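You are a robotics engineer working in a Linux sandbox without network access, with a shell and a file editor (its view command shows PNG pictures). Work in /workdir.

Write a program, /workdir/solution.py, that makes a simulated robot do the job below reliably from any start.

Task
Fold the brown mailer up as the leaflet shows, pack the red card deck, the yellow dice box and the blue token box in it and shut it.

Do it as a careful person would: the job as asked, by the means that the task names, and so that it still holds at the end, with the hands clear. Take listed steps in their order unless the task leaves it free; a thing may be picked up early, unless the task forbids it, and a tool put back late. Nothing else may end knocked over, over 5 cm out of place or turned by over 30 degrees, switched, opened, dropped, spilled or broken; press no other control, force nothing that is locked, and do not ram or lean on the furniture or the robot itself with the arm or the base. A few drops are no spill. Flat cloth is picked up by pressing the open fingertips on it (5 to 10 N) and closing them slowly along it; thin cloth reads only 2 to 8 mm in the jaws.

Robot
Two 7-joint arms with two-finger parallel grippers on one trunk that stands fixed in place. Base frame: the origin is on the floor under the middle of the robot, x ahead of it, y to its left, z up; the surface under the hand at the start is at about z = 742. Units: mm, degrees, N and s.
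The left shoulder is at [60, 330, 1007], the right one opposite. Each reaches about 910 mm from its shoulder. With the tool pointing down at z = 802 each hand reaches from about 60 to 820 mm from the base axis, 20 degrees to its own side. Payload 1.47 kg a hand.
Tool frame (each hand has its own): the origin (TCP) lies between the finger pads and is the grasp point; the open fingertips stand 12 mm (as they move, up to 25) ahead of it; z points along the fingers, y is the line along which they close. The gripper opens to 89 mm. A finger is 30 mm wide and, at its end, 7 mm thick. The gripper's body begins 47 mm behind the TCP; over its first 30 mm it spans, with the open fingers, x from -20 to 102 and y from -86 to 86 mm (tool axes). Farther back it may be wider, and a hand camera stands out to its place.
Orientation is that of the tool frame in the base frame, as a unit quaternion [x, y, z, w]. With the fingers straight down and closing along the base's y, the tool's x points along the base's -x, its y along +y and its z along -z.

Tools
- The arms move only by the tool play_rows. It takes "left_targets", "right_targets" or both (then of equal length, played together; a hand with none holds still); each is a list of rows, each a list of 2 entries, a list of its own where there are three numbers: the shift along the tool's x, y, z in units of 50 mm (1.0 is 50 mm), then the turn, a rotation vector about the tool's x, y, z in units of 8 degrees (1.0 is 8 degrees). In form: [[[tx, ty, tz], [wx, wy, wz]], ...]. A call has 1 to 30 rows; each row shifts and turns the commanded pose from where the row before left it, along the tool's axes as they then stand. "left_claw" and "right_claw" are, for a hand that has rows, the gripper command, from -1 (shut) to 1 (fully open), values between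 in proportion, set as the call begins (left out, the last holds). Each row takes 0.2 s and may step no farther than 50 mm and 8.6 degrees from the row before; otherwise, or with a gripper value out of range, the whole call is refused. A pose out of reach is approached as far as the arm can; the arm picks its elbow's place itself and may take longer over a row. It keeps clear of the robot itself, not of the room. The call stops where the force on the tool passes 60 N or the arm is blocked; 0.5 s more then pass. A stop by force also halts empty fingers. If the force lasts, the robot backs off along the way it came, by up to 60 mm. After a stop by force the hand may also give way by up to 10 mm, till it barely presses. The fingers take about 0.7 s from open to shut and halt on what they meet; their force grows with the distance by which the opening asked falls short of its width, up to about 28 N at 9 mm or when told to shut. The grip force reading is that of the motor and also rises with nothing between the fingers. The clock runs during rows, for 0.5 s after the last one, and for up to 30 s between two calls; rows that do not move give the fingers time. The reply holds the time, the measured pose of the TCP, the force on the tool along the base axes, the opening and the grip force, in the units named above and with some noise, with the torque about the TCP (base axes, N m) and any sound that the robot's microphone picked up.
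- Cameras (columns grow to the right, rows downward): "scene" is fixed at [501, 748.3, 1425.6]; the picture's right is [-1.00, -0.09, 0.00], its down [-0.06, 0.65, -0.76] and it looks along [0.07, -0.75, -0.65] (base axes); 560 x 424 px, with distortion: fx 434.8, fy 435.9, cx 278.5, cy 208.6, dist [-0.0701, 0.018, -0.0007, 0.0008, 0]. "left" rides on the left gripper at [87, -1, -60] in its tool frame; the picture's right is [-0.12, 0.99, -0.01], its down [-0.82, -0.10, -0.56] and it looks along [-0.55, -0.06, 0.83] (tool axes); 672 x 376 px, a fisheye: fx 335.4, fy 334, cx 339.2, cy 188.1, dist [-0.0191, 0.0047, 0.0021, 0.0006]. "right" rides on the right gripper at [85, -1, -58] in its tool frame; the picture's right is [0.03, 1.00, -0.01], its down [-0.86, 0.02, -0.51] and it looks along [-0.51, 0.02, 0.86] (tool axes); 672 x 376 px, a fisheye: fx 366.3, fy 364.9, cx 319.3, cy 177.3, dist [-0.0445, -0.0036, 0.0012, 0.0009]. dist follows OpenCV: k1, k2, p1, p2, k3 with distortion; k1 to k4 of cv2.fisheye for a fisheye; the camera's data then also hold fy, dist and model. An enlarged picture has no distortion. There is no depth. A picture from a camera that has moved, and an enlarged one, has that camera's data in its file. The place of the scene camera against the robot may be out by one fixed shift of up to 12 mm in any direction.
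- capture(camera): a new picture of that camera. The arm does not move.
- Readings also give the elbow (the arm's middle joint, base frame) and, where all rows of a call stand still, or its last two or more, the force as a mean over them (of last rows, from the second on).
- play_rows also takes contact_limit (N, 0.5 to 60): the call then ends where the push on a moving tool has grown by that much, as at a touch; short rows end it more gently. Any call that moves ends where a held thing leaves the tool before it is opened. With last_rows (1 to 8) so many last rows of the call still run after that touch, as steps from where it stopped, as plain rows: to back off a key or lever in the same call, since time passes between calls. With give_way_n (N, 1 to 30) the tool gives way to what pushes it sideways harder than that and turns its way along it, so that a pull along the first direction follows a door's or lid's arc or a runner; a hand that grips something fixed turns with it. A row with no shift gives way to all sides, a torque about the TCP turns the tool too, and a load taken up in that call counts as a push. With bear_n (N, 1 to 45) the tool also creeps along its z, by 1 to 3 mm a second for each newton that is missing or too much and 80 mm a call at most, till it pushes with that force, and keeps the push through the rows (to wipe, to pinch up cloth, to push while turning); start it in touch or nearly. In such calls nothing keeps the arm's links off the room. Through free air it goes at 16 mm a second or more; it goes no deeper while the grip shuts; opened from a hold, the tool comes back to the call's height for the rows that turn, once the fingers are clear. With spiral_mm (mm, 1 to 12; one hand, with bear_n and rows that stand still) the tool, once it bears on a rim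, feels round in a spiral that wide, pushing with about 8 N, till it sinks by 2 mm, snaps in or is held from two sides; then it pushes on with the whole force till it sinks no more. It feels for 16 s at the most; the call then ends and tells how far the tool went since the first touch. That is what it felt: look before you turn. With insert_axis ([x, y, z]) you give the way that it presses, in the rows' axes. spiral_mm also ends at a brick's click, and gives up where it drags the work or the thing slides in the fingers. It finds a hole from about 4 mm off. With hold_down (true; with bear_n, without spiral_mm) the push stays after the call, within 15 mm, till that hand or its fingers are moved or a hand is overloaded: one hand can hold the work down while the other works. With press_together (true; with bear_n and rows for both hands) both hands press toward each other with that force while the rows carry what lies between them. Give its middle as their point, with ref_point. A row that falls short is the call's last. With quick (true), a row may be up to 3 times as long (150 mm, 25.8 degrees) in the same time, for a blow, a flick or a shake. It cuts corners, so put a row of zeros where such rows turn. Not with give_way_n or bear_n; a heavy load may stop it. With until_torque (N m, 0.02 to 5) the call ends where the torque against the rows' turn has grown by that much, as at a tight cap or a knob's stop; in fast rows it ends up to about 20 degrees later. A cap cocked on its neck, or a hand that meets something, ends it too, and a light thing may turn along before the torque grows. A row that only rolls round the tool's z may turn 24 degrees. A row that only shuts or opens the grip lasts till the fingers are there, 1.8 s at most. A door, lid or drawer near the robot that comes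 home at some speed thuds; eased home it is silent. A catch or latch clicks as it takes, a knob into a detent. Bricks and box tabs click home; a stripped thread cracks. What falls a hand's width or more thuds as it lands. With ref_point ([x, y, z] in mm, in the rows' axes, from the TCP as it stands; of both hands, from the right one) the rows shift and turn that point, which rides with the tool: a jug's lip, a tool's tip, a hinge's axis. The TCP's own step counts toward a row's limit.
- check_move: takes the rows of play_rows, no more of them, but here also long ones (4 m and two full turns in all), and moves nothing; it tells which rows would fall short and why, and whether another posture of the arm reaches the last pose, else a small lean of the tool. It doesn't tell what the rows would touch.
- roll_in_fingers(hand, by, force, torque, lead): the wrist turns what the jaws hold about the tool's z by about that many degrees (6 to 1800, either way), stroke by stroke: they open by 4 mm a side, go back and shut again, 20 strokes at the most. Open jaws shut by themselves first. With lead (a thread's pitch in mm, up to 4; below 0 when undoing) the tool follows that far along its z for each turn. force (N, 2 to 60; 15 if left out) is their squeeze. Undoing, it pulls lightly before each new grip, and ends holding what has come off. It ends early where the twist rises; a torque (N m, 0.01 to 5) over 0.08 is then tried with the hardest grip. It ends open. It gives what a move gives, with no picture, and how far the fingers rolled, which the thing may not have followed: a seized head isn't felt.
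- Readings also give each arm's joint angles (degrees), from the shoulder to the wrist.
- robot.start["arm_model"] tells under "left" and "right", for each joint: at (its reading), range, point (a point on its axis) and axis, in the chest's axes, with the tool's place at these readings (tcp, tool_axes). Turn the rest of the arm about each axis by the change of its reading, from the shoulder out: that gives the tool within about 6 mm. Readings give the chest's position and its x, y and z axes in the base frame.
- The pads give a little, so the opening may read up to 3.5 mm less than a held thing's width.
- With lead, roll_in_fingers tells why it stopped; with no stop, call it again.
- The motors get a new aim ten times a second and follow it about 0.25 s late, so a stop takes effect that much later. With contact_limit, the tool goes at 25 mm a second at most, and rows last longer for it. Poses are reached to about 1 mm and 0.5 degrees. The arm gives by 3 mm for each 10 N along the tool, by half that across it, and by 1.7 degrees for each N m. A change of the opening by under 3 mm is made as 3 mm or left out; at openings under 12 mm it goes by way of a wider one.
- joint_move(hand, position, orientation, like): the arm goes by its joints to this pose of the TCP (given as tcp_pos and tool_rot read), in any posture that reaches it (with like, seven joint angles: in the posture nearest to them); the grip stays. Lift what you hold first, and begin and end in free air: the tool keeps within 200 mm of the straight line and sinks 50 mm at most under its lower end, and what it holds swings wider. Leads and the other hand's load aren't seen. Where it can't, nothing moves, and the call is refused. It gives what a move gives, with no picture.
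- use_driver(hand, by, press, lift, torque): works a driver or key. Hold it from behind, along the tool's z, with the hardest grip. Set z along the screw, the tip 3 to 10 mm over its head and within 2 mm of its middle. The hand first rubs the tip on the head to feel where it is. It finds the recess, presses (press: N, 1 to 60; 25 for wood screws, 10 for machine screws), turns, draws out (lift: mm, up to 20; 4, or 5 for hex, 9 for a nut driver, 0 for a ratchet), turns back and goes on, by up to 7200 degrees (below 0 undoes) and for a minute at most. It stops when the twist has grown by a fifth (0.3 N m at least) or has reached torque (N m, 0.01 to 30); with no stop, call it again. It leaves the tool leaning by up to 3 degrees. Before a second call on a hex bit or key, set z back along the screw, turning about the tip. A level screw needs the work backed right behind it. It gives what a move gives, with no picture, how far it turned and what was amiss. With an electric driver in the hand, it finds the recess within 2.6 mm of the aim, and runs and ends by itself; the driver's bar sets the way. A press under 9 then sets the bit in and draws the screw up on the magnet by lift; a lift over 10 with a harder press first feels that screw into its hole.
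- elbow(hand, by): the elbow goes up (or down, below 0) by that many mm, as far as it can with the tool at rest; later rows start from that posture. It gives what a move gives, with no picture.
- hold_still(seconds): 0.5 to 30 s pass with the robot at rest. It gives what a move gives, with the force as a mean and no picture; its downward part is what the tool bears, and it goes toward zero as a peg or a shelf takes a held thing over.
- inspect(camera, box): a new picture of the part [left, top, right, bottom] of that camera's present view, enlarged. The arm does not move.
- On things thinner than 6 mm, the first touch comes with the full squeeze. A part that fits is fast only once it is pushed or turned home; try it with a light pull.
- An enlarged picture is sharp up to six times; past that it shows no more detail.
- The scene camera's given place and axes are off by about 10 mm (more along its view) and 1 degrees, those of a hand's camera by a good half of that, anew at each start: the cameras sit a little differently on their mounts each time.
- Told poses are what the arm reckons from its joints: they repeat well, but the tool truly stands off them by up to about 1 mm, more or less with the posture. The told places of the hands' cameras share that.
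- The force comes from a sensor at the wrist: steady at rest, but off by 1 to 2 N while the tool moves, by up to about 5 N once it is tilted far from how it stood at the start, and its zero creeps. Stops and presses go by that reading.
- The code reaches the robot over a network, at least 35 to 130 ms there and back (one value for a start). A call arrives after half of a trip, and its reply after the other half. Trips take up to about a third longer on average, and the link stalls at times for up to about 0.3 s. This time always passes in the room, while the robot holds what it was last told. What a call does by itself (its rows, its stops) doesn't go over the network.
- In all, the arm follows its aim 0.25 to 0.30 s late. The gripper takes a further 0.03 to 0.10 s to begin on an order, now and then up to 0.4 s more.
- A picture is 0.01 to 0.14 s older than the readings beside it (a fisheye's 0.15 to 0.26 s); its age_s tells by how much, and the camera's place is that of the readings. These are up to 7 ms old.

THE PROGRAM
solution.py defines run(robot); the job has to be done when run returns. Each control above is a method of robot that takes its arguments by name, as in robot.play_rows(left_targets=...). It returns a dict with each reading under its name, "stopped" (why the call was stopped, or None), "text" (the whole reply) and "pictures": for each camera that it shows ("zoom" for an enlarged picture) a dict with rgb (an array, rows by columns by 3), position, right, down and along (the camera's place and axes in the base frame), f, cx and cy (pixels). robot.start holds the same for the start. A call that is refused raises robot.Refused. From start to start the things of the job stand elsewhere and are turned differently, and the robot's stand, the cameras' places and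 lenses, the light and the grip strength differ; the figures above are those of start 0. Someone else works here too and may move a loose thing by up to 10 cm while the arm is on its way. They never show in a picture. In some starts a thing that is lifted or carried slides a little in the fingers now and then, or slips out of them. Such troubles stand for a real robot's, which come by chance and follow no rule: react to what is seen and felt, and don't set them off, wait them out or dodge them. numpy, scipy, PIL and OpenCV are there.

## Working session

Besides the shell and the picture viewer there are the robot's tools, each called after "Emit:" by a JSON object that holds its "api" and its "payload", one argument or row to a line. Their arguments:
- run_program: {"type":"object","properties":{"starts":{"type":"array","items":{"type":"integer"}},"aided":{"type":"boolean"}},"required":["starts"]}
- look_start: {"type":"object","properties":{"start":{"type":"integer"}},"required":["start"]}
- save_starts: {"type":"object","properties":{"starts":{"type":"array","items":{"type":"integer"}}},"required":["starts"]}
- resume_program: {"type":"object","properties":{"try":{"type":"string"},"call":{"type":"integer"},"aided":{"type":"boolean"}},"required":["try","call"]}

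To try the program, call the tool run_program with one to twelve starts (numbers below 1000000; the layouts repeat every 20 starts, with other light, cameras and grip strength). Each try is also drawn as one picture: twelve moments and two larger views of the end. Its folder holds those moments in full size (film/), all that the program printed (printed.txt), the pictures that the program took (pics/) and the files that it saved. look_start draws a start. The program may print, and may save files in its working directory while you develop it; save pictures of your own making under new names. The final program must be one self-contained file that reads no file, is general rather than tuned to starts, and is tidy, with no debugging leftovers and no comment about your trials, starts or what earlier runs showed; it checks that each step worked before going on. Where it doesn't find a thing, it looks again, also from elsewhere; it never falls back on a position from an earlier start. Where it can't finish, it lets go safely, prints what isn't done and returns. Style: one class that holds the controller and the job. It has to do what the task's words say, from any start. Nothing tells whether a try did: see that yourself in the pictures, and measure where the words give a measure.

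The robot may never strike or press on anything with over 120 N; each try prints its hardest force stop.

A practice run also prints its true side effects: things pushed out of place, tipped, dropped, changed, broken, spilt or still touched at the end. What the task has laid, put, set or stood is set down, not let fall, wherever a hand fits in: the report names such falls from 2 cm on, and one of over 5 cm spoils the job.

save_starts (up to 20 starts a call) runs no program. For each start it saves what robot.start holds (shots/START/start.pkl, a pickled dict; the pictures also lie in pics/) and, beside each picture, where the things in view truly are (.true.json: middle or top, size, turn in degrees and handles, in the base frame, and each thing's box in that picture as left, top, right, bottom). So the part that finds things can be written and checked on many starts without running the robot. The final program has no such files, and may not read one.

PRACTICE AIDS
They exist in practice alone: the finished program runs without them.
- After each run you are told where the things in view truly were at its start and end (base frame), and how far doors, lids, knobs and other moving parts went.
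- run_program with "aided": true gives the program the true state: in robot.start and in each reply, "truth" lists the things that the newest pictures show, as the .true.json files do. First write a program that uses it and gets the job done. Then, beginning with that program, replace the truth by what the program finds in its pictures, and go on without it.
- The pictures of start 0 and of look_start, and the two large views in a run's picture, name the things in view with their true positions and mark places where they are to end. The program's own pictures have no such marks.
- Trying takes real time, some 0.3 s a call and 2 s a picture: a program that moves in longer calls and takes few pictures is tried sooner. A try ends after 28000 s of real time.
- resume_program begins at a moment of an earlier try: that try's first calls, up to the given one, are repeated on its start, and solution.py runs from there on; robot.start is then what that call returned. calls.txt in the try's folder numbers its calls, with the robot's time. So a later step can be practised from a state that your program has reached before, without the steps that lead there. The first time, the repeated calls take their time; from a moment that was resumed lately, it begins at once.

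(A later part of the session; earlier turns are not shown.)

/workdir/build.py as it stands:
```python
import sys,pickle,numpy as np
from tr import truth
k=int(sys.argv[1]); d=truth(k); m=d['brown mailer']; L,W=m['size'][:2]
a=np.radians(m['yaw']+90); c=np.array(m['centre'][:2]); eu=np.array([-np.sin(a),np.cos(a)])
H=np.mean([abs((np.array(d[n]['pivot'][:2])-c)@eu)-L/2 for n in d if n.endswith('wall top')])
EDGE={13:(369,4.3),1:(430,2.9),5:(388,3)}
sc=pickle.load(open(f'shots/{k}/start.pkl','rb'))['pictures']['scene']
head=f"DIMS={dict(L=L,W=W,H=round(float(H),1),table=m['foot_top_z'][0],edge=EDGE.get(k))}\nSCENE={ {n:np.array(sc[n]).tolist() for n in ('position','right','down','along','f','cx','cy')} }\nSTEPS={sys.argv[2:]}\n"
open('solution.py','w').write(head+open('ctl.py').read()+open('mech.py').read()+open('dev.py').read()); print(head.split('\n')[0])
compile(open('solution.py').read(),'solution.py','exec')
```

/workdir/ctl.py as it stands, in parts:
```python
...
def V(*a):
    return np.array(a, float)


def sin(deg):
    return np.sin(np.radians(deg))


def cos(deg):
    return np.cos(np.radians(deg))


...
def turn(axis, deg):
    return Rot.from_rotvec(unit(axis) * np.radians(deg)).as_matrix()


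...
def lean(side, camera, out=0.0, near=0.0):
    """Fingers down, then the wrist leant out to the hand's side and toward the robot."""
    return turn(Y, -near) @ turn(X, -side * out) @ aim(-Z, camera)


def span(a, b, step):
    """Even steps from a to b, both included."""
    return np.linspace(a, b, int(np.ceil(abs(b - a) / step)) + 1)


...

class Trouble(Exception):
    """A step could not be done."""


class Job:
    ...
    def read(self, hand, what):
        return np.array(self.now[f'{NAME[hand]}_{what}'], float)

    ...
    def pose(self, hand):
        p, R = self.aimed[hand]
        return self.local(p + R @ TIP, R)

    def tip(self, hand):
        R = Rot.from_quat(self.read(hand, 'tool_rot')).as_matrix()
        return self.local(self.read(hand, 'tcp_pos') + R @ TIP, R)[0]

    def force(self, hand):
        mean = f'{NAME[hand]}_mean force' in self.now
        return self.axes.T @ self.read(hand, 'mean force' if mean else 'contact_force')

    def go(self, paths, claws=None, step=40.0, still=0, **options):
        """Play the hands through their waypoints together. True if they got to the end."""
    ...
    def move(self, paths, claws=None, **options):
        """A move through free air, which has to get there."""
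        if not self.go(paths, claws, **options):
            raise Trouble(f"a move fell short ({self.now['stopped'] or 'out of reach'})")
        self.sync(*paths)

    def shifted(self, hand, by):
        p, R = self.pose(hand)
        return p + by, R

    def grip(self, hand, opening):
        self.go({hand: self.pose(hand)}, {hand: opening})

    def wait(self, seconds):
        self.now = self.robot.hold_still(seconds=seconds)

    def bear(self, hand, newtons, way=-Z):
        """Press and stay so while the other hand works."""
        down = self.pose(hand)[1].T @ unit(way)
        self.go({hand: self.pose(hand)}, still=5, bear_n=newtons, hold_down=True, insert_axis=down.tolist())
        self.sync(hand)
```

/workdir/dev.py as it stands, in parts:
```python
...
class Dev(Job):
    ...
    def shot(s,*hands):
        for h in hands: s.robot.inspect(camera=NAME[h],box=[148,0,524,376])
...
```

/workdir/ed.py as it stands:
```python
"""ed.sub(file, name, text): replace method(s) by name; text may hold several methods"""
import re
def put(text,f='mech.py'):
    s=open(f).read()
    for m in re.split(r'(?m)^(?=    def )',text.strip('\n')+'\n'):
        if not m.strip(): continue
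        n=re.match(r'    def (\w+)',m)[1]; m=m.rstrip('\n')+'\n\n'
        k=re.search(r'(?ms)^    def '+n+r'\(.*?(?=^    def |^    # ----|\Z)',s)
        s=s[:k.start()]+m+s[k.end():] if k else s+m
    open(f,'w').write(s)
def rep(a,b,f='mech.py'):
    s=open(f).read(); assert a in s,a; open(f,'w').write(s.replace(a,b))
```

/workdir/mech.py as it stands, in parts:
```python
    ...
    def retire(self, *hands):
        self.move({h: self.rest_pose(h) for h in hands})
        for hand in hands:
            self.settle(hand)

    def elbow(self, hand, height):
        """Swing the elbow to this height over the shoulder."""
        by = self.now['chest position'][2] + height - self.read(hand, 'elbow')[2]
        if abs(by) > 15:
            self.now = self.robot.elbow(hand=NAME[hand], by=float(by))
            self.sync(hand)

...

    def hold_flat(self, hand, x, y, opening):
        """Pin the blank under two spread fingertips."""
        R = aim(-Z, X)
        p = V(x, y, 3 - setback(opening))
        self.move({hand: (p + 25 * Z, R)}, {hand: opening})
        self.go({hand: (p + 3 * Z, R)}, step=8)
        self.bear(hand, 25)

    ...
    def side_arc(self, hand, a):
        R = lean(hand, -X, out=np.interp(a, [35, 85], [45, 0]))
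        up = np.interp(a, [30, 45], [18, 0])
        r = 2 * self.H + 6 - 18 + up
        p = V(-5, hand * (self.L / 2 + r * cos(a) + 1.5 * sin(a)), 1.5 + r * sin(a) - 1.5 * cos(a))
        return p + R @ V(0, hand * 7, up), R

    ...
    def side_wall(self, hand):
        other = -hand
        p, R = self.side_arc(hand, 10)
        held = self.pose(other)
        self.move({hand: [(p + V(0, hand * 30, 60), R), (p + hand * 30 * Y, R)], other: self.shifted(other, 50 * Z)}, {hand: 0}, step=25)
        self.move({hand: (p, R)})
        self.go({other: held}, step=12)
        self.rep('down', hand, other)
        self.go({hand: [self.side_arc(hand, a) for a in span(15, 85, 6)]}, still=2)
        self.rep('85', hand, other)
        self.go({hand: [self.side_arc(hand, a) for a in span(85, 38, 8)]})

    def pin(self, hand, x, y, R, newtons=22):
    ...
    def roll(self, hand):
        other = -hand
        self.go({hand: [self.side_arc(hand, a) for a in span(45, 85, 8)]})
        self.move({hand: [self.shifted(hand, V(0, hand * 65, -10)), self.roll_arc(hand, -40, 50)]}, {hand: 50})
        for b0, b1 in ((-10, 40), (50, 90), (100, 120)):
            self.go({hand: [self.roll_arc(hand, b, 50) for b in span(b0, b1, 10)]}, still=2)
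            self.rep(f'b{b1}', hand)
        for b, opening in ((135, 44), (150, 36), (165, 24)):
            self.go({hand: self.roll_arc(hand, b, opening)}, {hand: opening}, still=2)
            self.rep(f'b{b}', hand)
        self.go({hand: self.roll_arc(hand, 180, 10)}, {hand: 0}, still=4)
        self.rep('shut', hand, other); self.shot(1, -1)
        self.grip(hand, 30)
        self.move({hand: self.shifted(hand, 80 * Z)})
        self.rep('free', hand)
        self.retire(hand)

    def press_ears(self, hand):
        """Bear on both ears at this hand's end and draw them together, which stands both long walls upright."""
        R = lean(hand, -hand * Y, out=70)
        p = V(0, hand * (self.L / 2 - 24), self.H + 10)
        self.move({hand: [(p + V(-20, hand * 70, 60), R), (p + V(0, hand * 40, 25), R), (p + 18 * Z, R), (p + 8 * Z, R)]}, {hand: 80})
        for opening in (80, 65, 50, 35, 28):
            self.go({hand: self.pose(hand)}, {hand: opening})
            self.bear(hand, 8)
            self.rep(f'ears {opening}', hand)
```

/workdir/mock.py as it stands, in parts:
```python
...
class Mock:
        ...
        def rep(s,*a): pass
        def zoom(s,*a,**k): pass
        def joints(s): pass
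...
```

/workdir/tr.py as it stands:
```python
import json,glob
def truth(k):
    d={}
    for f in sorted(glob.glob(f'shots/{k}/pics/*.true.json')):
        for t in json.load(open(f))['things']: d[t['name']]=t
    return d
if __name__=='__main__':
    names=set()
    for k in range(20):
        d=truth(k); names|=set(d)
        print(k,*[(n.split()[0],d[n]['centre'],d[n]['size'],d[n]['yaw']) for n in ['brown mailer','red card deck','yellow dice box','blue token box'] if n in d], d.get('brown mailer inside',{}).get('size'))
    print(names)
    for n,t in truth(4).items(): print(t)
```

```bash
cd /workdir
python3 - <<'E'
from ed import *
import re
s=open('mech.py').read()
for n in ('hold_flat','press_ears'):
    s=re.sub(r'(?ms)^    def '+n+r'\(.*?(?=^    def |^    # ----|\Z)','',s)
open('mech.py','w').write(s)
rep('''class Trouble(''','''def stand_off(normal, R):
    """How far the middle of the shut fingertips stays from the mid-plane of a card that they touch."""
    x, y, z = np.abs(normal @ R)
    return 1.5 + 9.5 * x + 5.5 * (np.hypot(x, z) - z) + 7 * y


class Trouble(''','ctl.py')
put('''
    def overfold(self, hand, arc, start, far):
        """Push a panel along its arc until it truly stands at the far angle, and let the crease set."""
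        self.go({hand: [arc(a) for a in span(start, far, 7)]})
        way, a = arc(far + 0.5)[0] - arc(far - 0.5)[0], far
        for _ in range(5):
            short = (arc(far)[0] - self.tip(hand)) @ way / (way @ way)
            self.rep(f'short {short:.1f}', hand)
            if short < 1 or np.linalg.norm(self.force(hand)) > 38:
                break
            a += min(short, 5)
            self.go({hand: arc(a)})
        self.wait(5)
        self.rep('far', hand); self.joints()

    def front_arc(self, hand, a):
        near = 25
        R = lean(hand, -hand * Y, out=20, near=near)
        up = np.interp(a, [90 - near - 5, 90 - near + 5], [16, 0])
        along, normal = V(-cos(a), 0, sin(a)), V(-sin(a), 0, -cos(a))
        p = V(-self.W / 2, hand * 30, 1.5) + (self.H - 16 + up) * along
        if up:
            return p + 1.5 * normal + R @ V(0, hand * 7, up), R
        return p + stand_off(normal, R) * normal, R

    def front_wall(self, hand, far=151):
        self.elbow(hand, 130)
        self.pin(-hand, self.H - self.W / 2 + 18, -hand * 45, lean(-hand, X, out=15), 28)
        self.rep('pinned', -hand)
        p, R = self.front_arc(hand, 0)
        self.move({hand: [(p + V(-14, 0, 70), R), (p + V(-14, 0, -6), R)]}, {hand: 0})
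        self.go({hand: [(p - 6 * Z, R)] + [self.front_arc(hand, a) for a in span(0, 40, 5)]}, still=2)
        self.rep('40', hand)
        self.overfold(hand, lambda a: self.front_arc(hand, a), 45, far)
        self.go({hand: [self.front_arc(hand, a) for a in span(far, 75, 10)]})
        self.move({hand: self.shifted(hand, V(-20, 0, 100)), -hand: self.shifted(-hand, 110 * Z)})
        self.retire(hand, -hand)
        self.rep('free', hand)

    def lid_arc(self, hand, a):
        r = self.H + self.W + 32
        off = 8 + 24 * max(cos(a), 0) + 6 * max(-cos(a), 0)
        p = V(self.W / 2 + r * cos(a) + off * sin(a), hand * (self.L / 2 - 38), max(17, 1.5 + r * sin(a) - off * cos(a)))
        return p, turn(Z, hand * np.interp(a, [20, 125], [10, -20])) @ lean(hand, -hand * Y, out=np.interp(a, [20, 125], [60, 50]))

    def back_arc(self, hand, a):
        R = lean(hand, -hand * Y, out=25, near=-8)
        along, normal = V(cos(a), 0, sin(a)), V(sin(a), 0, -cos(a))
        return V(self.W / 2, hand * 20, 1.5) + (self.H - 16) * along + stand_off(normal, R) * normal, R

    def back_wall(self, hand, far=151):
        other = -hand
        p, R = held = self.pose(other)
        q, Q = self.lid_arc(hand, 0)
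        out = hand * 45 * Y
        roll = turn(X, hand * 15)
        self.move({other: (roll @ p + 55 * Z, roll @ R), hand: [(q + 2 * out + 100 * Z, Q), (q + out, Q)]}, {hand: 0}, step=25)
        self.rep('tilted', other); self.zoom((100, 0, 40))
        self.move({hand: (q, Q)}, step=20)
        self.go({other: held}, step=10)
        self.rep('rests', hand, other)
        self.let_go(other)
        self.pin(other, -5, other * 30, lean(other, hand * Y, out=20))
        self.rep('pinned', other)
        self.go({hand: [self.lid_arc(hand, a) for a in span(10, 66, 6)]}, still=10)
        self.rep('66', hand)
        self.go({hand: [self.lid_arc(hand, a) for a in span(60, 32, 8)]})
        self.move({other: self.shifted(other, (self.H + 20) * Z)})
        self.rep('loose', hand)
        self.pin(other, 15, other * (self.L / 2 + 2 * self.H - 25), lean(other, X, out=15))
        self.rep('side', other)
        self.go({hand: [self.lid_arc(hand, a) for a in span(35, 128, 7)]}, still=2)
        self.rep('128', hand)
        self.go({hand: self.back_arc(hand, 112)}, step=20)
        self.rep('slid', hand)
        self.overfold(hand, lambda a: self.back_arc(hand, a), 118, far)
        self.zoom()
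        self.go({hand: [self.back_arc(hand, a) for a in span(far, 112, 8)]})
        self.go({hand: self.lid_arc(hand, 115)}, step=25)
        self.go({hand: [self.lid_arc(hand, a) for a in span(110, 75, 8)]})
        self.move({hand: self.shifted(hand, hand * 130 * Y), other: self.shifted(other, V(0, other * 20, 100))})
        self.retire(hand, other)
        self.zoom(half=50); self.rep('free', hand)

    def pin(self, hand, x, y, R, newtons=22):
        """Hold the card down under the shut fingertips."""
        p = V(x, y, 1.5 + stand_off(Z, R))
        self.move({hand: [(p + z * Z, R) for z in (self.H + 20, 20, 10, 3)]}, {hand: 0})
        self.bear(hand, newtons)

    def hold_front(self, hand):
        """Pinch the front wall from above, near this hand's end."""
        R = lean(hand, -hand * Y, out=30)
        p = V(-self.W / 2, hand * (self.L / 2 - 55), self.H - 22)
        self.move({hand: [(p - 70 * R[:, 2], R), (p, R)]}, {hand: 45})
        self.go({hand: (p, R)}, {hand: 0}, still=2)
        self.rep('pinched', hand)

    def let_go(self, hand):
        self.grip(hand, 30)
        self.move({hand: self.shifted(hand, -60 * self.pose(hand)[1][:, 2])})
''')
E
sed -n 70,120p mock.py; python3 mock.py "[(450,0,0),(570,0,10),(440,0,-15)]" ready "front_wall(1)" "hold_front(-1)" "back_wall(1)"
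```

```text
            n=np.linalg.svd(np.vstack([np.cross(A,p-P).T/300,A.T]))[2][-1]; dz=a.fk(s.q[hand]+n)[2][3][2]-P[3][2]
            s.q[hand],e=a.ik(s.q[hand]+n*np.sign(dz*d)*1.5,*s.cmd[hand])
        s.t+=2; return s.reply()
    def hold_still(s,seconds): s.t+=seconds; return s.reply()
def summary(log):
    o=[]
    if not log: return ''
    o.append(f"arms {min(d['arms'] for d in log):4.0f}")
    for c in 'LR':
        l=[d for d in log if c+'q' in d]
        if not l: continue
        w=min(l,key=lambda d:d[c+'lim']); j=np.minimum(w[c+'q']-ARM['left'].lim[:,0],ARM['left'].lim[:,1]-w[c+'q']).argmin()+1
        o.append(f"|{c} "+' '.join(f"{k}{min(d[c+k] for d in l):4.0f}" for k in('err','J2','J4','J6','body','tab','lim'))+f"(J{j}) sw{min(d[c+'sw'] for d in l):3.0f}..{max(d[c+'sw'] for d in l):3.0f}")
    return ' '.join(o)
def make(x,y,a,L=200,W=115,H=70,table=740):
    g={}; exec(open('ctl.py').read()+open('mech.py').read(),g)
    class M(g['Job']):
        def setup(s): s.L,s.W,s.H,s.table=L,W,H,table; s.origin=np.array([x,y,table*1.]); s.axes=g['turn'](g['Z'],a); s.angle={}; s.mock=True
        def look(s,*a,**k): pass
        def rep(s,*a): pass
        def zoom(s,*a,**k): pass
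        def joints(s): pass
        def shot(s,*a): pass
    return M(Mock(table)),g
if __name__=='__main__':
    places=eval(sys.argv[1]) if sys.argv[1]!='-' else [(425,0,0),(440,60,15),(440,-60,-15),(480,0,0),(545,0,14),(545,0,-14)]
    out={}
    for pl in places:
        s,g=make(*pl)
        for i,st in enumerate(sys.argv[2:]):
            s.robot.log=[]; t=s.robot.t; exec(st if st.startswith('s.') else 's.'+st+('' if '(' in st else '()'),g,{'s':s}); out.setdefault((i,st),[]).append(f"{str(pl):16s}{s.robot.t-t:3.0f}s "+summary(s.robot.log))
    for k,v in out.items():
        if k[1]!='ready' and not k[1].startswith('s.'): print(k[1]); print('\n'.join(v))
front_wall(1)
(450, 0, 0)      27s arms   48 |L err  -0 J2  63 J4 131 J6  49 body  71 tab   3 lim  19(J4) sw 63.. 75 |R err  -0 J2  34 J4 124 J6  31 body 253 tab  49 lim  48(J4) sw 35.. 51
(570, 0, 10)     27s arms   48 |L err  -0 J2  60 J4 125 J6  51 body 172 tab   3 lim  36(J4) sw 63.. 74 |R err  -0 J2  37 J4  89 J6  51 body 251 tab  49 lim  48(J4) sw 41.. 49
(440, 0, -15)    28s arms   48 |L err  -0 J2  65 J4 131 J6  53 body  82 tab   3 lim  14(J4) sw 71.. 82 |R err  -0 J2  25 J4 132 J6  22 body 249 tab  49 lim  47(J4) sw 26.. 51
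hold_front(-1)
(450, 0, 0)       4s arms  241 |R err  -0 J2  51 J4 137 J6  33 body 190 tab  88 lim  34(J4) sw 53.. 66
(570, 0, 10)      4s arms  228 |R err  -0 J2  46 J4 116 J6  48 body 252 tab  88 lim  48(J2) sw 49.. 69
(440, 0, -15)     4s arms  233 |R err  -0 J2  45 J4 138 J6  17 body 156 tab  88 lim  26(J4) sw 44.. 57
back_wall(1)
(450, 0, 0)      48s arms  154 |L err  -0 J2  62 J4  78 J6  48 body 150 tab  32 lim   5(J2) sw 68..108 |R err  -0 J2  38 J4 130 J6  30 body 185 tab  49 lim  32(J4) sw 37.. 72
(570, 0, 10)     49s arms  154 |L err  -0 J2  64 J4  47 J6  50 body 187 tab  32 lim   8(J2) sw 70..109 |R err  -0 J2  34 J4  97 J6  48 body 250 tab  49 lim  38(J2) sw 37.. 78
(440, 0, -15)    53s arms  154 |L err  -0 J2  49 J4  48 J6  64 body 176 tab  32 lim  10(J2) sw 53..108 |R err  -0 J2  25 J4 133 J6   3 body 147 tab  49 lim  24(J4) sw 25.. 49
```

```bash
cd /workdir && python3 - <<'E'
from ed import *
rep("""        self.go({hand: [self.side_arc(hand, a) for a in span(45, 85, 8)]})
""","")
rep("""        self.go({hand: [self.side_arc(hand, a) for a in span(85, 38, 8)]})
""","")
rep("""        self.rep('shut', hand, other); self.shot(1, -1)
        self.grip(hand, 30)
        self.move({hand: self.shifted(hand, 80 * Z)})
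        self.rep('free', hand)
        self.retire(hand)
""","""        self.rep('shut', hand, other); self.shot(1, -1)
""")
E
python3 build.py 13 look "front_wall(1)" look "hold_front(-1)" "carry_box(-1,470,0,5)" look "back_wall(1)" look "hold_front(1)" "carry_box(1,500,30,0)" look "ear(-1,1,155)" "ear(-1,-1,155)" "retire(-1)" "let_go(1)" "retire(1)" look "hold_front(-1)" "carry_box(-1,500,0,0)" look "ear(1,1,155)" "ear(1,-1,155)" "retire(1)" "side_wall(1)" "roll(1)"
```

```text
DIMS={'L': 216.0, 'W': 115.0, 'H': 66.9, 'table': 734.0, 'edge': (369, 4.3)}
```

Emit:
{"api": "resume_program", "payload": {
  "try": "022_start13",
  "call": 8,
  "aided": true
}}

```text
start 13: the program ran to its end; ended at 230 s after 92 calls; force stops 0; side effects: order front is still touched; order left side is still touched; order left inner is still touched; picture: runs/028_start13/film.png
truly, at the start (base frame, mm): brown mailer middle [457.0, 5.0, 735.0], turned -78.0 degrees; red card deck middle [532.0, -316.0, 742.0], turned 134.0 degrees; brown mailer inside top [461.0, 6.0, 737.0], turned -78.0 degrees; yellow dice box middle [571.0, 452.0, 742.0], turned 62.0 degrees; blue token box middle [725.0, -213.0, 742.0], turned 17.0 degrees; brown mailer left inner wall middle [412.0, 214.0, 735.0], turned to 0.0 degrees (shut 90.0, open 0.0); brown mailer left wall top middle [420.0, 179.0, 735.0], turned to 0.0 degrees (shut 90.0, open 0.0); brown mailer left outer wall middle [427.0, 143.0, 735.0], turned to -0.0 degrees (shut 90.0, open 0.0); brown mailer left back ear middle [517.0, 151.0, 735.0], turned to 0.0 degrees (shut 90.0, open 0.0); brown mailer left front ear middle [342.0, 113.0, 735.0], turned to -0.0 degrees (shut 90.0, open 0.0); brown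 mailer right front ear middle [397.0, -141.0, 735.0], turned to -0.0 degrees (shut 90.0, open 0.0); brown mailer right inner wall middle [502.0, -205.0, 735.0], turned to 0.0 degrees (shut 90.0, open 0.0); brown mailer right wall top middle [494.0, -170.0, 735.0], turned to 0.0 degrees (shut 90.0, open 0.0); brown mailer left lid wing middle [608.0, 161.0, 735.0], turned to 0.0 degrees (shut 90.0, open 0.0); brown mailer right outer wall middle [487.0, -134.0, 735.0], turned to -0.0 degrees (shut 90.0, open 0.0); brown mailer back wall middle [546.0, 24.0, 735.0], turned to -0.0 degrees (shut 90.0, open 0.0)
truly, at the end (base frame, mm): brown mailer middle [502.0, 0.0, 736.0], turned -90.0 degrees; red card deck middle [532.0, -318.0, 742.0], turned 135.0 degrees; brown mailer inside top [506.0, 0.0, 737.0], turned -90.0 degrees; yellow dice box middle [571.0, 452.0, 742.0], turned 62.0 degrees; blue token box middle [725.0, -213.0, 742.0], turned 17.0 degrees; brown mailer left inner wall middle [502.0, 88.0, 779.0], turned to 107.4 degrees (shut 90.0, open 0.0); brown mailer left wall top middle [503.0, 107.0, 804.0], turned to 42.9 degrees (shut 90.0, open 0.0); brown mailer left outer wall middle [503.0, 109.0, 769.0], turned to 89.2 degrees (shut 90.0, open 0.0); brown mailer left back ear middle [543.0, 105.0, 772.0], turned to 89.2 degrees (shut 90.0, open 0.0); brown mailer right front ear middle [432.0, -127.0, 768.0], turned to -25.8 degrees (shut 90.0, open 0.0); brown mailer front wall middle [444.0, 1.0, 769.0], turned to 89.2 degrees (shut 90.0, open 0.0); brown mailer left front ear middle [421.0, 115.0, 767.0], turned to -68.7 degrees (shut 90.0, open 0.0); brown mailer right back ear middle [542.0, -107.0, 774.0], turned to 84.6 degrees (shut 90.0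, open 0.0); brown mailer right outer wall middle [501.0, -142.0, 737.0], turned to 0.5 degrees (shut 90.0, open 0.0); brown mailer left lid wing middle [590.0, 121.0, 854.0], turned to 1.1 degrees (shut 90.0, open 0.0); brown mailer back wall middle [568.0, 0.0, 768.0], turned to 75.6 degrees (shut 90.0, open 0.0)
truly, parts that move: brown mailer left inner wall turns from 90 (shut) to 0 (open) degrees: 0 at the start, 0 to 107.4 on the way, 107.4 at the end; brown mailer left wall top turns from 90 (shut) to 0 (open) degrees: 0 at the start, 0 to 67.9 on the way, 42.9 at the end; brown mailer left outer wall turns from 90 (shut) to 0 (open) degrees: -0 at the start, -0 to 89.9 on the way, 89.2 at the end; brown mailer left back ear turns from 90 (shut) to 0 (open) degrees: 0 at the start, -20.5 to 143.4 on the way, 89.2 at the end; brown mailer left front ear turns from 90 (shut) to 0 (open) degrees: -0 at the start, -68.7 to -0 on the way, -68.7 at the end; brown mailer right front ear turns from 90 (shut) to 0 (open) degrees: -0 at the start, -46.6 to -0 on the way, -25.8 at the end; brown mailer right inner wall turns from 90 (shut) to 0 (open) degrees: 0 at the start, 0 to 1.8 on the way, 0.2 at the end; brown mailer right wall top turns from 90 (shut) to 0 (open) degrees: 0 at the start, -0.3 to 2 on the way, -0.2 at the end
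0.1] o0 BW=82 FW=90 LBE=101 LFE=-13 LLW=1 RBE=85 RFE=-26 M=[ 1. -1.  1.] 0.0 t0
[70 180s] far l:[20.7 70.7 22.5] f[-0.8  0.4  0.3] o0 r:[-56.9 -53.5  45.1] f[ 0.5 -0.1  0. ] o3 BW=76 FW=90 LBE=143 LFE=-13 LLW=1 RBE=85 RFE=-26 M=[ 1. -1.  1.] 0.0 t0
[71 183s] free l:[ 22.6 179.6  74.2] f[0.  0.1 0.1] o0 FW=90 LBE=84 LFE=-13 LLW=1 RBE=85 RFE=-26 M=[ 1. -1.  1.] 0.0 t0
== ear(1,-1,155) after call 71
[73 187s] 30 l:[-52.5 141.5  14. ] f[-0.2  0.   0.1] o0 r:[-57.  -53.4  44.8] f[ 0.2  0.6 -0.4] o3 BW=76 FW=90 LBE=83 LFE=-26 RBE=85 RFE=-26 M=[ 1. -1.  1.] 0.0 t0
[74 191s] 90 l:[-21.3 110.6  21.2] f[-0.1 -0.1  0.2] o0 FW=90 LBE=83 LFE=-26 LLW=1 RBE=85 RFE=-26 M=[ 1. -1.  1.] 0.0 t0
[76 199s] far l:[-26.   78.2  26.2] f[0.1 0.1 0.2] o0 r:[-57.  -53.4  44.8] f[ 0.4  0.5 -0.5] o3 BW=76 FW=90 LBE=83 LFE=-26 LLW=1 RBE=85 RFE=-26 M=[ 1. -1.  1.] 0.0 t0
[77 201s] free l:[-28.4 186.4  77.5] f[0.  0.2 0.4] o0 BW=76 FW=90 LBE=83 LFE=-26 RBE=85 RFE=-26 M=[ 1. -1.  1.] 0.0 t0
== retire(1) after call 77
== side_wall(1) after call 78
[81 212s] down l:[ -5.2 238.6   6.7] f[-0.2  0.3 -0.1] o0 r:[-56.7 -52.8  44.7] f[-0.1  0.2 -0.3] o3 BW=74 FW=90 LBE=83 LFE=-26 LIW=4 LOW=8 LWT=4 RBE=85 RFE=-26 M=[1. 0. 1.] 0.0 t0
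[82 216s] 85 l:[ -5.1 126.8 123.3] f[-0.1  1.4 -0.1] o0 r:[-56.9 -53.1  45. ] f[ 0.5 -0.6  0. ] o3 FW=90 LBE=85 LFE=-46 LIW=10 LLW=1 LOW=78 LWT=11 RBE=85 RFE=-26 M=[ 1. -1.  2.] 0.0 t0
== roll(1) after call 82
[84 220s] b40 l:[ -5.1 114.3  92.5] f[-0.2  2.8  0.6] o50 FW=90 LBE=91 LFE=-68 LIW=13 LLW=1 LOW=90 LWT=27 RBE=85 RFE=-26 M=[ 2. -2.  1.] -1.0 t0
[85 222s] b90 l:[-5.5 94.  70.2] f[-0.2  1.   2.8] o52 BW=75 FW=90 LBE=94 LFE=-66 LIW=12 LLW=1 LOW=89 LWT=63 RBE=85 RFE=-26 M=[ 2. -1.  1.] -1.0 t0
[86 224s] b120 l:[-5.  90.9 53. ] f[-1.3  0.7  9.2] o52 BW=75 FW=90 LBE=88 LFE=-61 LIW=32 LLW=1 LOW=86 LWT=68 RBE=85 RFE=-26 M=[ 2. -1.  1.] -1.0 t0
[87 225s] b135 l:[-4.7 91.9 45.4] f[-0.6  1.6 10.9] o47 BW=75 FW=90 LBE=89 LFE=-65 LIW=64 LLW=1 LOW=87 LWT=59 RBE=85 RFE=-26 M=[ 2. -1.  1.] -1.0 t0
[88 227s] b150 l:[-4.4 92.5 41.5] f[-2.4  1.2 18.7] o43 BW=75 FW=89 LBE=89 LFE=-68 LIW=96 LLW=1 LOW=89 LWT=48 RBE=85 RFE=-26 M=[ 2. -1.  1.] -1.0 t0
[89 228s] b165 l:[-4.9 93.2 40.1] f[-3.4 -2.  26.1] o42 BW=75 FW=89 LBE=89 LFE=-68 LIW=103 LLW=1 LOW=89 LWT=45 RBE=85 RFE=-26 M=[ 2. -1.  1.] -1.0 t0
[90 230s] shut l:[-4.7 93.5 35. ] f[ -0.5 -10.7  23.5] o44 r:[-57.  -52.1  45.4] f[1.9 3.6 0.6] o3 BW=76 FW=89 LBE=89 LFE=-69 LIW=107 LLW=1 LOW=89 LWT=43 RBE=85 RFE=-26 M=[2. 0. 2.] 0.0 t0
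```

```bash
cd /workdir && cat runs/028_start13/printed.txt | cut -c1-200 | head -48
```

```text
== look after call 0
== front_wall(1) after call 0
[3 24s] pinned r:[ 29.1 -44.6   1.7] f[-4.8 -4.2 20.2] o0  M=[1.1 0.9 1. ] 4.0 t0
[5 30s] 40 l:[-112.    25.4   25.6] f[-3.8  2.6 -2.2] o0 FW=40 M=[2.1 1.9 1. ] 4.0 t0
[6 34s] short 5.9 l:[-19.2  28.6  35.9] f[-5.3  1.9  8.6] o0 FW=139 LFE=-8 RFE=-8 M=[5.3 3.6 1. ] 3.0 t0
[7 35s] short 2.9 l:[-17.3  28.8  33.5] f[-7.3  2.9 11.5] o0 FW=143 LFE=-17 RFE=-17 M=[5.3 3.6 1. ] 3.0 t0
[8 36s] short 1.1 l:[-16.   28.6  32.1] f[-7.8  2.9 11.8] o0 FW=146 LFE=-24 RFE=-24 M=[5.3 3.6 1. ] 3.0 t0
[9 37s] short -0.2 l:[-15.5  28.7  30.9] f[-6.5  2.3 12.1] o0 FW=147 LFE=-28 RFE=-28 M=[5.3 3.6 1. ] 3.0 t0
[10 42s] far l:[-15.3  28.7  30.7] f[-6.5  2.2 12. ] o0 FW=147 LFE=-29 RFE=-29 M=[5.3 3.6 1. ] 3.0 t0
   joints [ -51.1   67.3   80.6  145.  -117.3   51.    17.6] [-26.   44.5  55.9 122.4 -43.5  31.2  53.3]
[14 50s] free l:[  9.6 271.8 186. ] f[0.  0.1 0.2] o0 LFE=-13 RFE=-13 M=[3.1 1.8 1. ] 3.0 t0
== look after call 14
== hold_front(-1) after call 14
[16 54s] pinched r:[-58.  -54.4  45.2] f[ 0.3  0.7 -0. ] o3 FW=89 LFE=-13 RFE=-13 M=[ 0.9 -2.   1. ] 3.0 t0
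== carry_box(-1,470,0,5) after call 16
== look after call 17
== back_wall(1) after call 17
[18 59s] tilted r:[-57.3 -62.1  85.5] f[0.3 1.  0.2] o3 FW=86 RFE=-13 RIW=2 ROW=4 RWT=2 M=[ 0.1  1.  53. ] 5.0 t15
[21 62s] rests l:[271.4  70.   17. ] f[0.3 1.  0.3] o0 r:[-58.4 -52.2  45.7] f[-0.4  0.  -0.4] o3 BW=2 FW=101 LLW=4 L=1 RFE=-13 RIW=1 ROW=1 RWT=1 M=[-1.   0.1 12. ] 5.0 t11
[25 68s] pinned r:[ -3.3 -29.7   6.4] f[-3.7 -4.7 17.6] o0 BW=7 FW=86 LFE=-13 LLW=1 L=6 RFE=-13 RWT=1 M=[ -7.  -11.4   1. ] 6.0 t0
[26 72s] 66 l:[157.1  63.5 187.3] f[ 1.  -0.3  0.3] o0 BW=58 FW=86 LFE=-13 LLW=1 L=11 RFE=-13 RLW=1 RWT=1 TF=3 M=[ -6.  -11.5   1. ] 5.0 t0
[28 75s] loose l:[250.1  64.3  88.3] f[ 0.1 -0.2 -0.1] o0 BW=30 FW=86 LFE=-13 LLW=1 L=2 RFE=-13 RLW=1 RWT=1 TF=2 M=[ -7.  -11.4   1. ] 5.0 t0
[30 81s] side r:[  15.9 -216.8    1.8] f[-5.4 -2.4 16.7] o0 BW=29 LLW=1 L=2 RFE=-13 RLW=1 TF=2 M=[ -7.1 -12.4   1. ] 5.0 t0
[31 85s] 128 l:[-68.8  62.2 173.4] f[0.7 1.  0.5] o0 FW=86 LFE=-13 LLW=1 L=8 RBE=-2 RFE=-13 RLW=1 ROW=2 TF=2 M=[ -8.1 -12.3   6. ] 5.0 t2
[32 88s] slid l:[44.7 13.2 49.1] f[0.7 0.3 1.4] o0 BW=113 FW=86 LLW=1 L=3 RBE=-1 RFE=-13 RLW=1 M=[ -8.1 -12.3   1. ] 5.0 t0
[33 90s] short 3.7 l:[19.  13.  36.4] f[5.3 0.5 9.1] o0 BW=138 FW=86 LBE=-3 LLW=1 L=2 RBE=-3 RFE=-13 RLW=1 M=[-10.1 -12.2   1. ] 6.0 t0
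[34 90s] short 2.0 l:[17.8 12.9 35.2] f[ 6.2  1.6 12.3] o0 BW=140 FW=86 LBE=-6 LLW=1 L=2 RBE=-6 RFE=-13 RLW=1 M=[-10.1 -12.2   1. ] 6.0 t0
[35 91s] short 0.6 l:[17.1 13.1 34. ] f[ 5.9  1.8 13.7] o0 BW=142 FW=86 LBE=-10 LLW=1 L=2 RBE=-10 RFE=-13 RLW=1 M=[-10.1 -12.2   1. ] 6.0 t0
[36 97s] far l:[15.4 13.3 32.1] f[ 5.1  1.5 11.9] o0 BW=145 FW=86 LBE=-20 LLW=1 L=2 RBE=-20 RFE=-13 RLW=1 M=[-10.1 -12.2   1. ] 6.0 t0
   joints [-40.7  65.6  73.4 119.9 -58.   42.5 -21.3] [-58.   46.5  64.6 129.  -44.8  38.1  31.2]
[43 107s] free l:[ -5.  282.2 184.9] f[ 0.5 -0.1 -0.1] o0 LBE=-7 LFE=-13 LLW=1 RBE=-7 RFE=-13 RLW=1 M=[-11.3 -14.1   1. ] 6.0 t0
== look after call 43
== hold_front(1) after call 43
[45 110s] pinched l:[-57.1  53.3  45. ] f[-0.3 -0.1  0.2] o3 BW=82 FW=90 LBE=-7 LFE=-13 LLW=1 L=1 RFE=-13 RLW=1 M=[0.1 1.  1. ] 6.0 t0
== carry_box(1,500,30,0) after call 45
== look after call 46
== ear(-1,1,155) after call 46
[48 119s] 30 r:[  49.  -135.8   10.7] f[ 0.7 -0.5 -0.5] o0 l:[-57.3  52.8  44.5] f[-0.2  1.3  0.5] o3 BW=86 FW=90 LBE=-7 LFE=-13 RBE=43 RFE=-13 RLW=1 M=[0. 1. 1.] 0.0 t0
[49 122s] 90 r:[  17.  -104.3   17.6] f[-0.   0.1 -0.5] o0 BW=85 FW=90 LBE=-7 LFE=-13 RBE=100 RFE=-13 RLW=1 M=[0. 1. 1.] 0.0 t0
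[51 130s] far r:[ 22.4 -72.   22.5] f[-0.4  0.1 -0.5] o0 l:[-57.2  52.6  44.5] f[0.2 0.4 0.4] o3 BW=77 FW=90 LFE=-13 L=1 RBE=145 RFE=-13 RLW=1 M=[0. 1. 1.] 0.0 t0
[52 132s] free r:[  23.3 -180.8   73.8] f[ 0.1  0.8 -0.3] o0 BW=77 FW=90 LFE=-13 RBE=85 RFE=-13 RLW=1 M=[0. 0. 1.] 0.0 t0
== ear(-1,-1,155) after call 52
[54 137s] 30 r:[ -52.5 -139.2   14.5] f[ 0.4  1.1 -0.4] o0 l:[-57.   52.3  44.6] f[-0.3 -0.1  0.3] o3 BW=76 FW=90 LBE=-7 LFE=-13 RBE=85 RFE=-26 M=[0. 0. 1.] 0.0 t0
[55 139s] 90 r:[ -20.7 -108.4   20.5] f[ 0.4  0.4 -0.2] o0 BW=76 FW=90 LFE=-13 RBE=85 RFE=-26 RLW=1 M=[0. 0. 1.] 0.0 t0
[57 147s] far r:[-26.3 -75.4  25.8] f[ 0.4  0.3 -0.2] o0 l:[-57.1  52.4  44.6] f[-0.2  0.   0.3] o3 BW=76 FW=90 LFE=-13 RBE=85 RFE=-26 RLW=1 M=[0. 0. 1.] 0.0 t0
[58 150s] free r:[ -26.8 -184.3   77.9] f[ 0.5  0.2 -0.4] o0 BW=76 FW=90 LFE=-13 RBE=85 RFE=-26 RLW=1 M=[0. 0. 1.] 0.0 t0
== retire(-1) after call 58
== let_go(1) after call 59
```

```bash
cd /workdir
python3 - <<'E'
from ed import *
put('''
    def overfold(self, hand, arc, start):
        """Push a long wall over, press it down as far as it goes, and let the crease set."""
        self.go({hand: [arc(a) for a in span(start, 150, 7)]})
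        self.rep('150', hand)
        self.bear(hand, 30, arc(160)[0] - arc(155)[0])
        self.rep('pressed', hand)
        self.wait(5)
        self.rep('far', hand); self.joints()

    def ear_arc(self, hand, end, a):
        out = np.interp(a, [50, 120], [45, 20])
        R = lean(hand, -X, out=out, near=np.interp(a, [30, 90], [0, 12]) if end > 0 else 0)
        length = 0.45 * self.W
        along = hand * cos(a) * Y - end * sin(a) * X
        hinge = V(end * self.W / 2, hand * (self.L / 2 - 3.3), 14)
        if a < 0:  # bent backwards, it is drawn round by its free edge
            return hinge + length * along + V(end * 15.5, hand * (a / 5 - 16), 0), R
        normal = end * cos(a) * X + hand * sin(a) * Y
        clear = 1.5 + 14 * abs(normal @ R[:, 0]) + 7 * abs(normal @ R[:, 1])
        return hinge + (length - 16) * along + clear * normal, R

    def ear(self, hand, end, far=155):
        p, R = self.ear_arc(hand, end, -60)
        p += end * 6 * X
        self.move({hand: [(p + V(0, hand * 110, 70), R), (p + hand * 70 * Y, R), (p, R)]}, {hand: 0})
        self.rep('-60', hand)
        self.go({hand: [self.ear_arc(hand, end, a) for a in span(-60, 30, 10)]}, still=2)
        self.rep('30', hand)
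        self.go({hand: [self.ear_arc(hand, end, a) for a in span(38, far, 8)]})
        self.wait(5)
        self.rep('far', hand)
        p, R = self.ear_arc(hand, end, 70)
        self.move({hand: [self.ear_arc(hand, end, a) for a in span(far, 70, 15)] + [(p + V(0, hand * 60, 60), R)]})
        self.rep('free', hand)

    def let_go(self, hand, opening=45):
        self.grip(hand, opening)
        self.move({hand: self.shifted(hand, -60 * self.pose(hand)[1][:, 2])})
''')
rep("self.overfold(hand, lambda a: self.front_arc(hand, a), 45, far)","self.overfold(hand, lambda a: self.front_arc(hand, a), 45)")
rep("self.overfold(hand, lambda a: self.back_arc(hand, a), 118, far)","self.overfold(hand, lambda a: self.back_arc(hand, a), 118)")
rep("        self.let_go(other)\n","        self.let_go(other, 60)\n")
E
python3 build.py 13 "overfold(1,lambda a,s=s: s.front_arc(1,a),45)" "s.go({1: [s.front_arc(1,a) for s,a in zip([s]*9,span(150,75,10))]})" "s.move({1: s.shifted(1, V(-20, 0, 100)), -1: s.shifted(-1, 110 * Z)})" "retire(1,-1)" look "hold_front(-1)" "carry_box(-1,470,0,5)" look "back_wall(1)" look "hold_front(1)" "carry_box(1,500,30,0)" look "ear(-1,1,155)" "ear(-1,-1,155)" "retire(-1)" "let_go(1)" "retire(1)" look "hold_front(-1)" "carry_box(-1,500,0,0)" look "ear(1,1,155)" "ear(1,-1,155)" "retire(1)" "side_wall(1)" "roll(1)"
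```

```text
DIMS={'L': 216.0, 'W': 115.0, 'H': 66.9, 'table': 734.0, 'edge': (369, 4.3)}
```

Emit:
{"api": "resume_program", "payload": {
  "try": "028_start13",
  "call": 13,
  "aided": true
}}

```text
start 13: the program ran to its end; ended at 228 s after 79 calls; force stops 0; side effects: order front is still touched; order left side is still touched; order left inner is still touched; picture: runs/029_start13/film.png
truly, at the start (base frame, mm): brown mailer middle [457.0, 5.0, 735.0], turned -78.0 degrees; red card deck middle [532.0, -316.0, 742.0], turned 134.0 degrees; brown mailer inside top [461.0, 6.0, 737.0], turned -78.0 degrees; yellow dice box middle [571.0, 452.0, 742.0], turned 62.0 degrees; blue token box middle [725.0, -213.0, 742.0], turned 17.0 degrees; brown mailer left inner wall middle [412.0, 214.0, 735.0], turned to 0.0 degrees (shut 90.0, open 0.0); brown mailer left wall top middle [420.0, 179.0, 735.0], turned to 0.0 degrees (shut 90.0, open 0.0); brown mailer left outer wall middle [427.0, 143.0, 735.0], turned to -0.0 degrees (shut 90.0, open 0.0); brown mailer left back ear middle [517.0, 151.0, 735.0], turned to 0.0 degrees (shut 90.0, open 0.0); brown mailer left front ear middle [342.0, 113.0, 735.0], turned to -0.0 degrees (shut 90.0, open 0.0); brown mailer right front ear middle [397.0, -141.0, 735.0], turned to -0.0 degrees (shut 90.0, open 0.0); brown mailer right inner wall middle [502.0, -205.0, 735.0], turned to 0.0 degrees (shut 90.0, open 0.0); brown mailer right wall top middle [494.0, -170.0, 735.0], turned to 0.0 degrees (shut 90.0, open 0.0); brown mailer left lid wing middle [608.0, 161.0, 735.0], turned to 0.0 degrees (shut 90.0, open 0.0); brown mailer right outer wall middle [487.0, -134.0, 735.0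], turned to -0.0 degrees (shut 90.0, open 0.0); brown mailer back wall middle [546.0, 24.0, 735.0], turned to -0.0 degrees (shut 90.0, open 0.0)
truly, at the end (base frame, mm): brown mailer middle [500.0, -1.0, 735.0], turned -91.0 degrees; red card deck middle [532.0, -316.0, 742.0], turned 134.0 degrees; brown mailer inside top [504.0, -1.0, 737.0], turned -91.0 degrees; yellow dice box middle [571.0, 452.0, 742.0], turned 62.0 degrees; blue token box middle [725.0, -213.0, 742.0], turned 17.0 degrees; brown mailer left wall top middle [501.0, 104.0, 803.0], turned to 64.3 degrees (shut 90.0, open 0.0); brown mailer left inner wall middle [501.0, 100.0, 772.0], turned to 113.9 degrees (shut 90.0, open 0.0); brown mailer left outer wall middle [501.0, 107.0, 769.0], turned to 90.1 degrees (shut 90.0, open 0.0); brown mailer left front ear middle [469.0, 104.0, 767.0], turned to 89.6 degrees (shut 90.0, open 0.0); brown mailer left back ear middle [539.0, 103.0, 771.0], turned to 90.2 degrees (shut 90.0, open 0.0); brown mailer right front ear middle [466.0, -106.0, 768.0], turned to 89.0 degrees (shut 90.0, open 0.0); brown mailer front wall middle [442.0, 0.0, 768.0], turned to 89.6 degrees (shut 90.0, open 0.0); brown mailer left lid wing middle [578.0, 120.0, 856.0], turned to 0.5 degrees (shut 90.0, open 0.0); brown mailer right back ear middle [536.0, -108.0, 771.0], turned to 86.7 degrees (shut 90.0, open 0.0); brown mailer right outer wall middle [498.0, -143.0, 736.0], turned to 0.4 degrees (shut 90.0, open 0.0); brown mailer back wall middle [563.0, -2.0, 768.0], turned to 80.8 degrees (shut 90.0, open 0.0)
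truly, parts that move: brown mailer left inner wall turns from 90 (shut) to 0 (open) degrees: 0 at the start, -0.2 to 113.9 on the way, 113.9 at the end; brown mailer left wall top turns from 90 (shut) to 0 (open) degrees: 0 at the start, -0.1 to 70.4 on the way, 64.3 at the end; brown mailer left outer wall turns from 90 (shut) to 0 (open) degrees: -0 at the start, -0 to 90.4 on the way, 90.1 at the end; brown mailer left back ear turns from 90 (shut) to 0 (open) degrees: 0 at the start, -46.4 to 147.7 on the way, 90.2 at the end; brown mailer left front ear turns from 90 (shut) to 0 (open) degrees: -0 at the start, -78.9 to 153.5 on the way, 89.6 at the end; brown mailer right front ear turns from 90 (shut) to 0 (open) degrees: -0 at the start, -78.9 to 153.2 on the way, 89 at the end; brown mailer right inner wall turns from 90 (shut) to 0 (open) degrees: 0 at the start, 0 to 1.8 on the way, 0.2 at the end; brown mailer right wall top turns from 90 (shut) to 0 (open) degrees: 0 at the start, -0.2 to 2.1 on the way, -0.2 at the end
-1,500,0,0) after call 53
== look after call 54
== ear(1,1,155) after call 54
[55 168s] -60 l:[123.9 103.1  12.6] f[-0.1 -0.1  0.5] o0 BW=81 FW=90 LBE=-22 RBE=87 RFE=89 M=[1. 0. 1.] 0.0 t0
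[56 171s] 30 l:[ 53.9 143.8  14.3] f[0.9 0.1 0.6] o0 BW=84 FW=90 LBE=31 LFE=-43 RBE=87 RFE=89 M=[0. 0. 1.] 0.0 t0
[58 180s] far l:[27.5 80.3 14. ] f[-0.7  0.6  0.5] o0 BW=86 FW=90 LBE=148 LFE=-43 RBE=87 RFE=89 M=[ 1. -1.  1.] 0.0 t0
[59 183s] free l:[ 27.7 187.9  74.7] f[ 0.1 -0.6  0.2] o0 BW=84 FW=90 LBE=86 LFE=-43 RBE=87 RFE=89 M=[1. 0. 1.] 0.0 t0
== ear(1,-1,155) after call 59
[60 185s] -60 l:[-123.8  102.4   13.3] f[0.  0.1 0.2] o0 BW=84 FW=90 LFE=-43 RBE=87 RFE=89 M=[ 1. -1.  1.] 0.0 t0
[61 188s] 30 l:[-53. 144.  14.] f[-0.6  0.1  0.1] o0 BW=84 FW=90 LBE=86 LFE=27 RBE=87 RFE=89 M=[ 1. -1.  1.] 0.0 t0
[63 198s] far l:[-25.6  80.6  15.1] f[0.8 0.3 0.3] o0 BW=84 FW=90 LBE=86 LFE=153 RBE=87 RFE=89 M=[0. 0. 1.] 0.0 t0
[64 200s] free l:[-27.3 189.4  74.5] f[0.2 0.1 0.3] o0 BW=84 FW=90 LBE=86 LFE=90 RBE=87 RFE=89 M=[1. 0. 1.] 0.0 t0
== retire(1) after call 64
== side_wall(1) after call 65
[68 211s] down l:[ -5.  238.    7.1] f[-0.3  0.  -0.2] o0 r:[-57.9 -52.9  45.1] f[0.9 0.7 0.5] o3 BW=78 FW=90 LBE=86 LFE=89 LIW=4 LOW=9 LWT=4 RBE=87 RFE=89 M=[0. 0. 1.] -1.0 t0
[69 215s] 85 l:[ -9.  122.  123.8] f[-0.1  0.8 -0. ] o0 r:[-57.9 -53.8  44.9] f[ 0.3 -0.2  0.1] o3 BW=78 FW=90 LBE=88 LFE=89 LIW=6 LOW=84 LWT=7 RBE=87 RFE=89 M=[ 0. -1.  1.] -1.0 t0
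== roll(1) after call 69
[71 219s] b40 l:[ -5.1 113.7  93.3] f[-0.4  2.6  0.7] o50 BW=78 FW=90 LBE=90 LFE=90 LIW=13 LOW=90 LWT=27 RBE=87 RFE=89 M=[ 1. -2.  1.] -1.0 t0
[72 221s] b90 l:[-5.3 93.8 71.6] f[-0.4  0.7  3.3] o51 FW=90 LBE=95 LFE=90 LIW=13 LOW=90 LWT=63 RBE=87 RFE=89 M=[ 1. -2.  1.] -1.0 t0
[73 222s] b120 l:[-5.3 91.  51.7] f[-1.  -0.3  3.9] o52 BW=79 FW=90 LBE=94 LFE=90 LIW=42 LOW=89 LWT=70 RBE=87 RFE=89 M=[ 1. -1.  1.] -1.0 t0
[74 224s] b135 l:[-5.  91.3 43.3] f[ 0.2 -1.5  5.1] o46 BW=79 FW=90 LBE=89 LFE=90 LIW=64 LOW=88 LWT=70 RBE=87 RFE=89 M=[ 1. -1.  1.] -1.0 t0
[75 225s] b150 l:[-5.  93.4 38.4] f[-1.6  0.5 11.8] o39 BW=80 FW=90 LBE=89 LFE=90 LIW=92 LOW=89 LWT=65 RBE=87 RFE=89 M=[ 1. -1.  1.] -1.0 t0
[76 226s] b165 l:[-4.9 95.7 38.2] f[-4.4  2.  22. ] o34 BW=80 FW=90 LBE=90 LFE=90 LIW=108 LOW=90 LWT=63 RBE=87 RFE=89 M=[ 1. -1.  1.] -1.0 t0
[77 228s] shut l:[-4.9 96.8 37.9] f[-5.6 -2.2 29. ] o31 r:[-57.7 -53.   45.1] f[ 2.5  2.2 -0.7] o3 BW=81 FW=90 LBE=90 LFE=90 LIW=114 LOW=90 LWT=64 RBE=87 RFE=89 M=[ 1. -1.  1.] -1.0 t0
```

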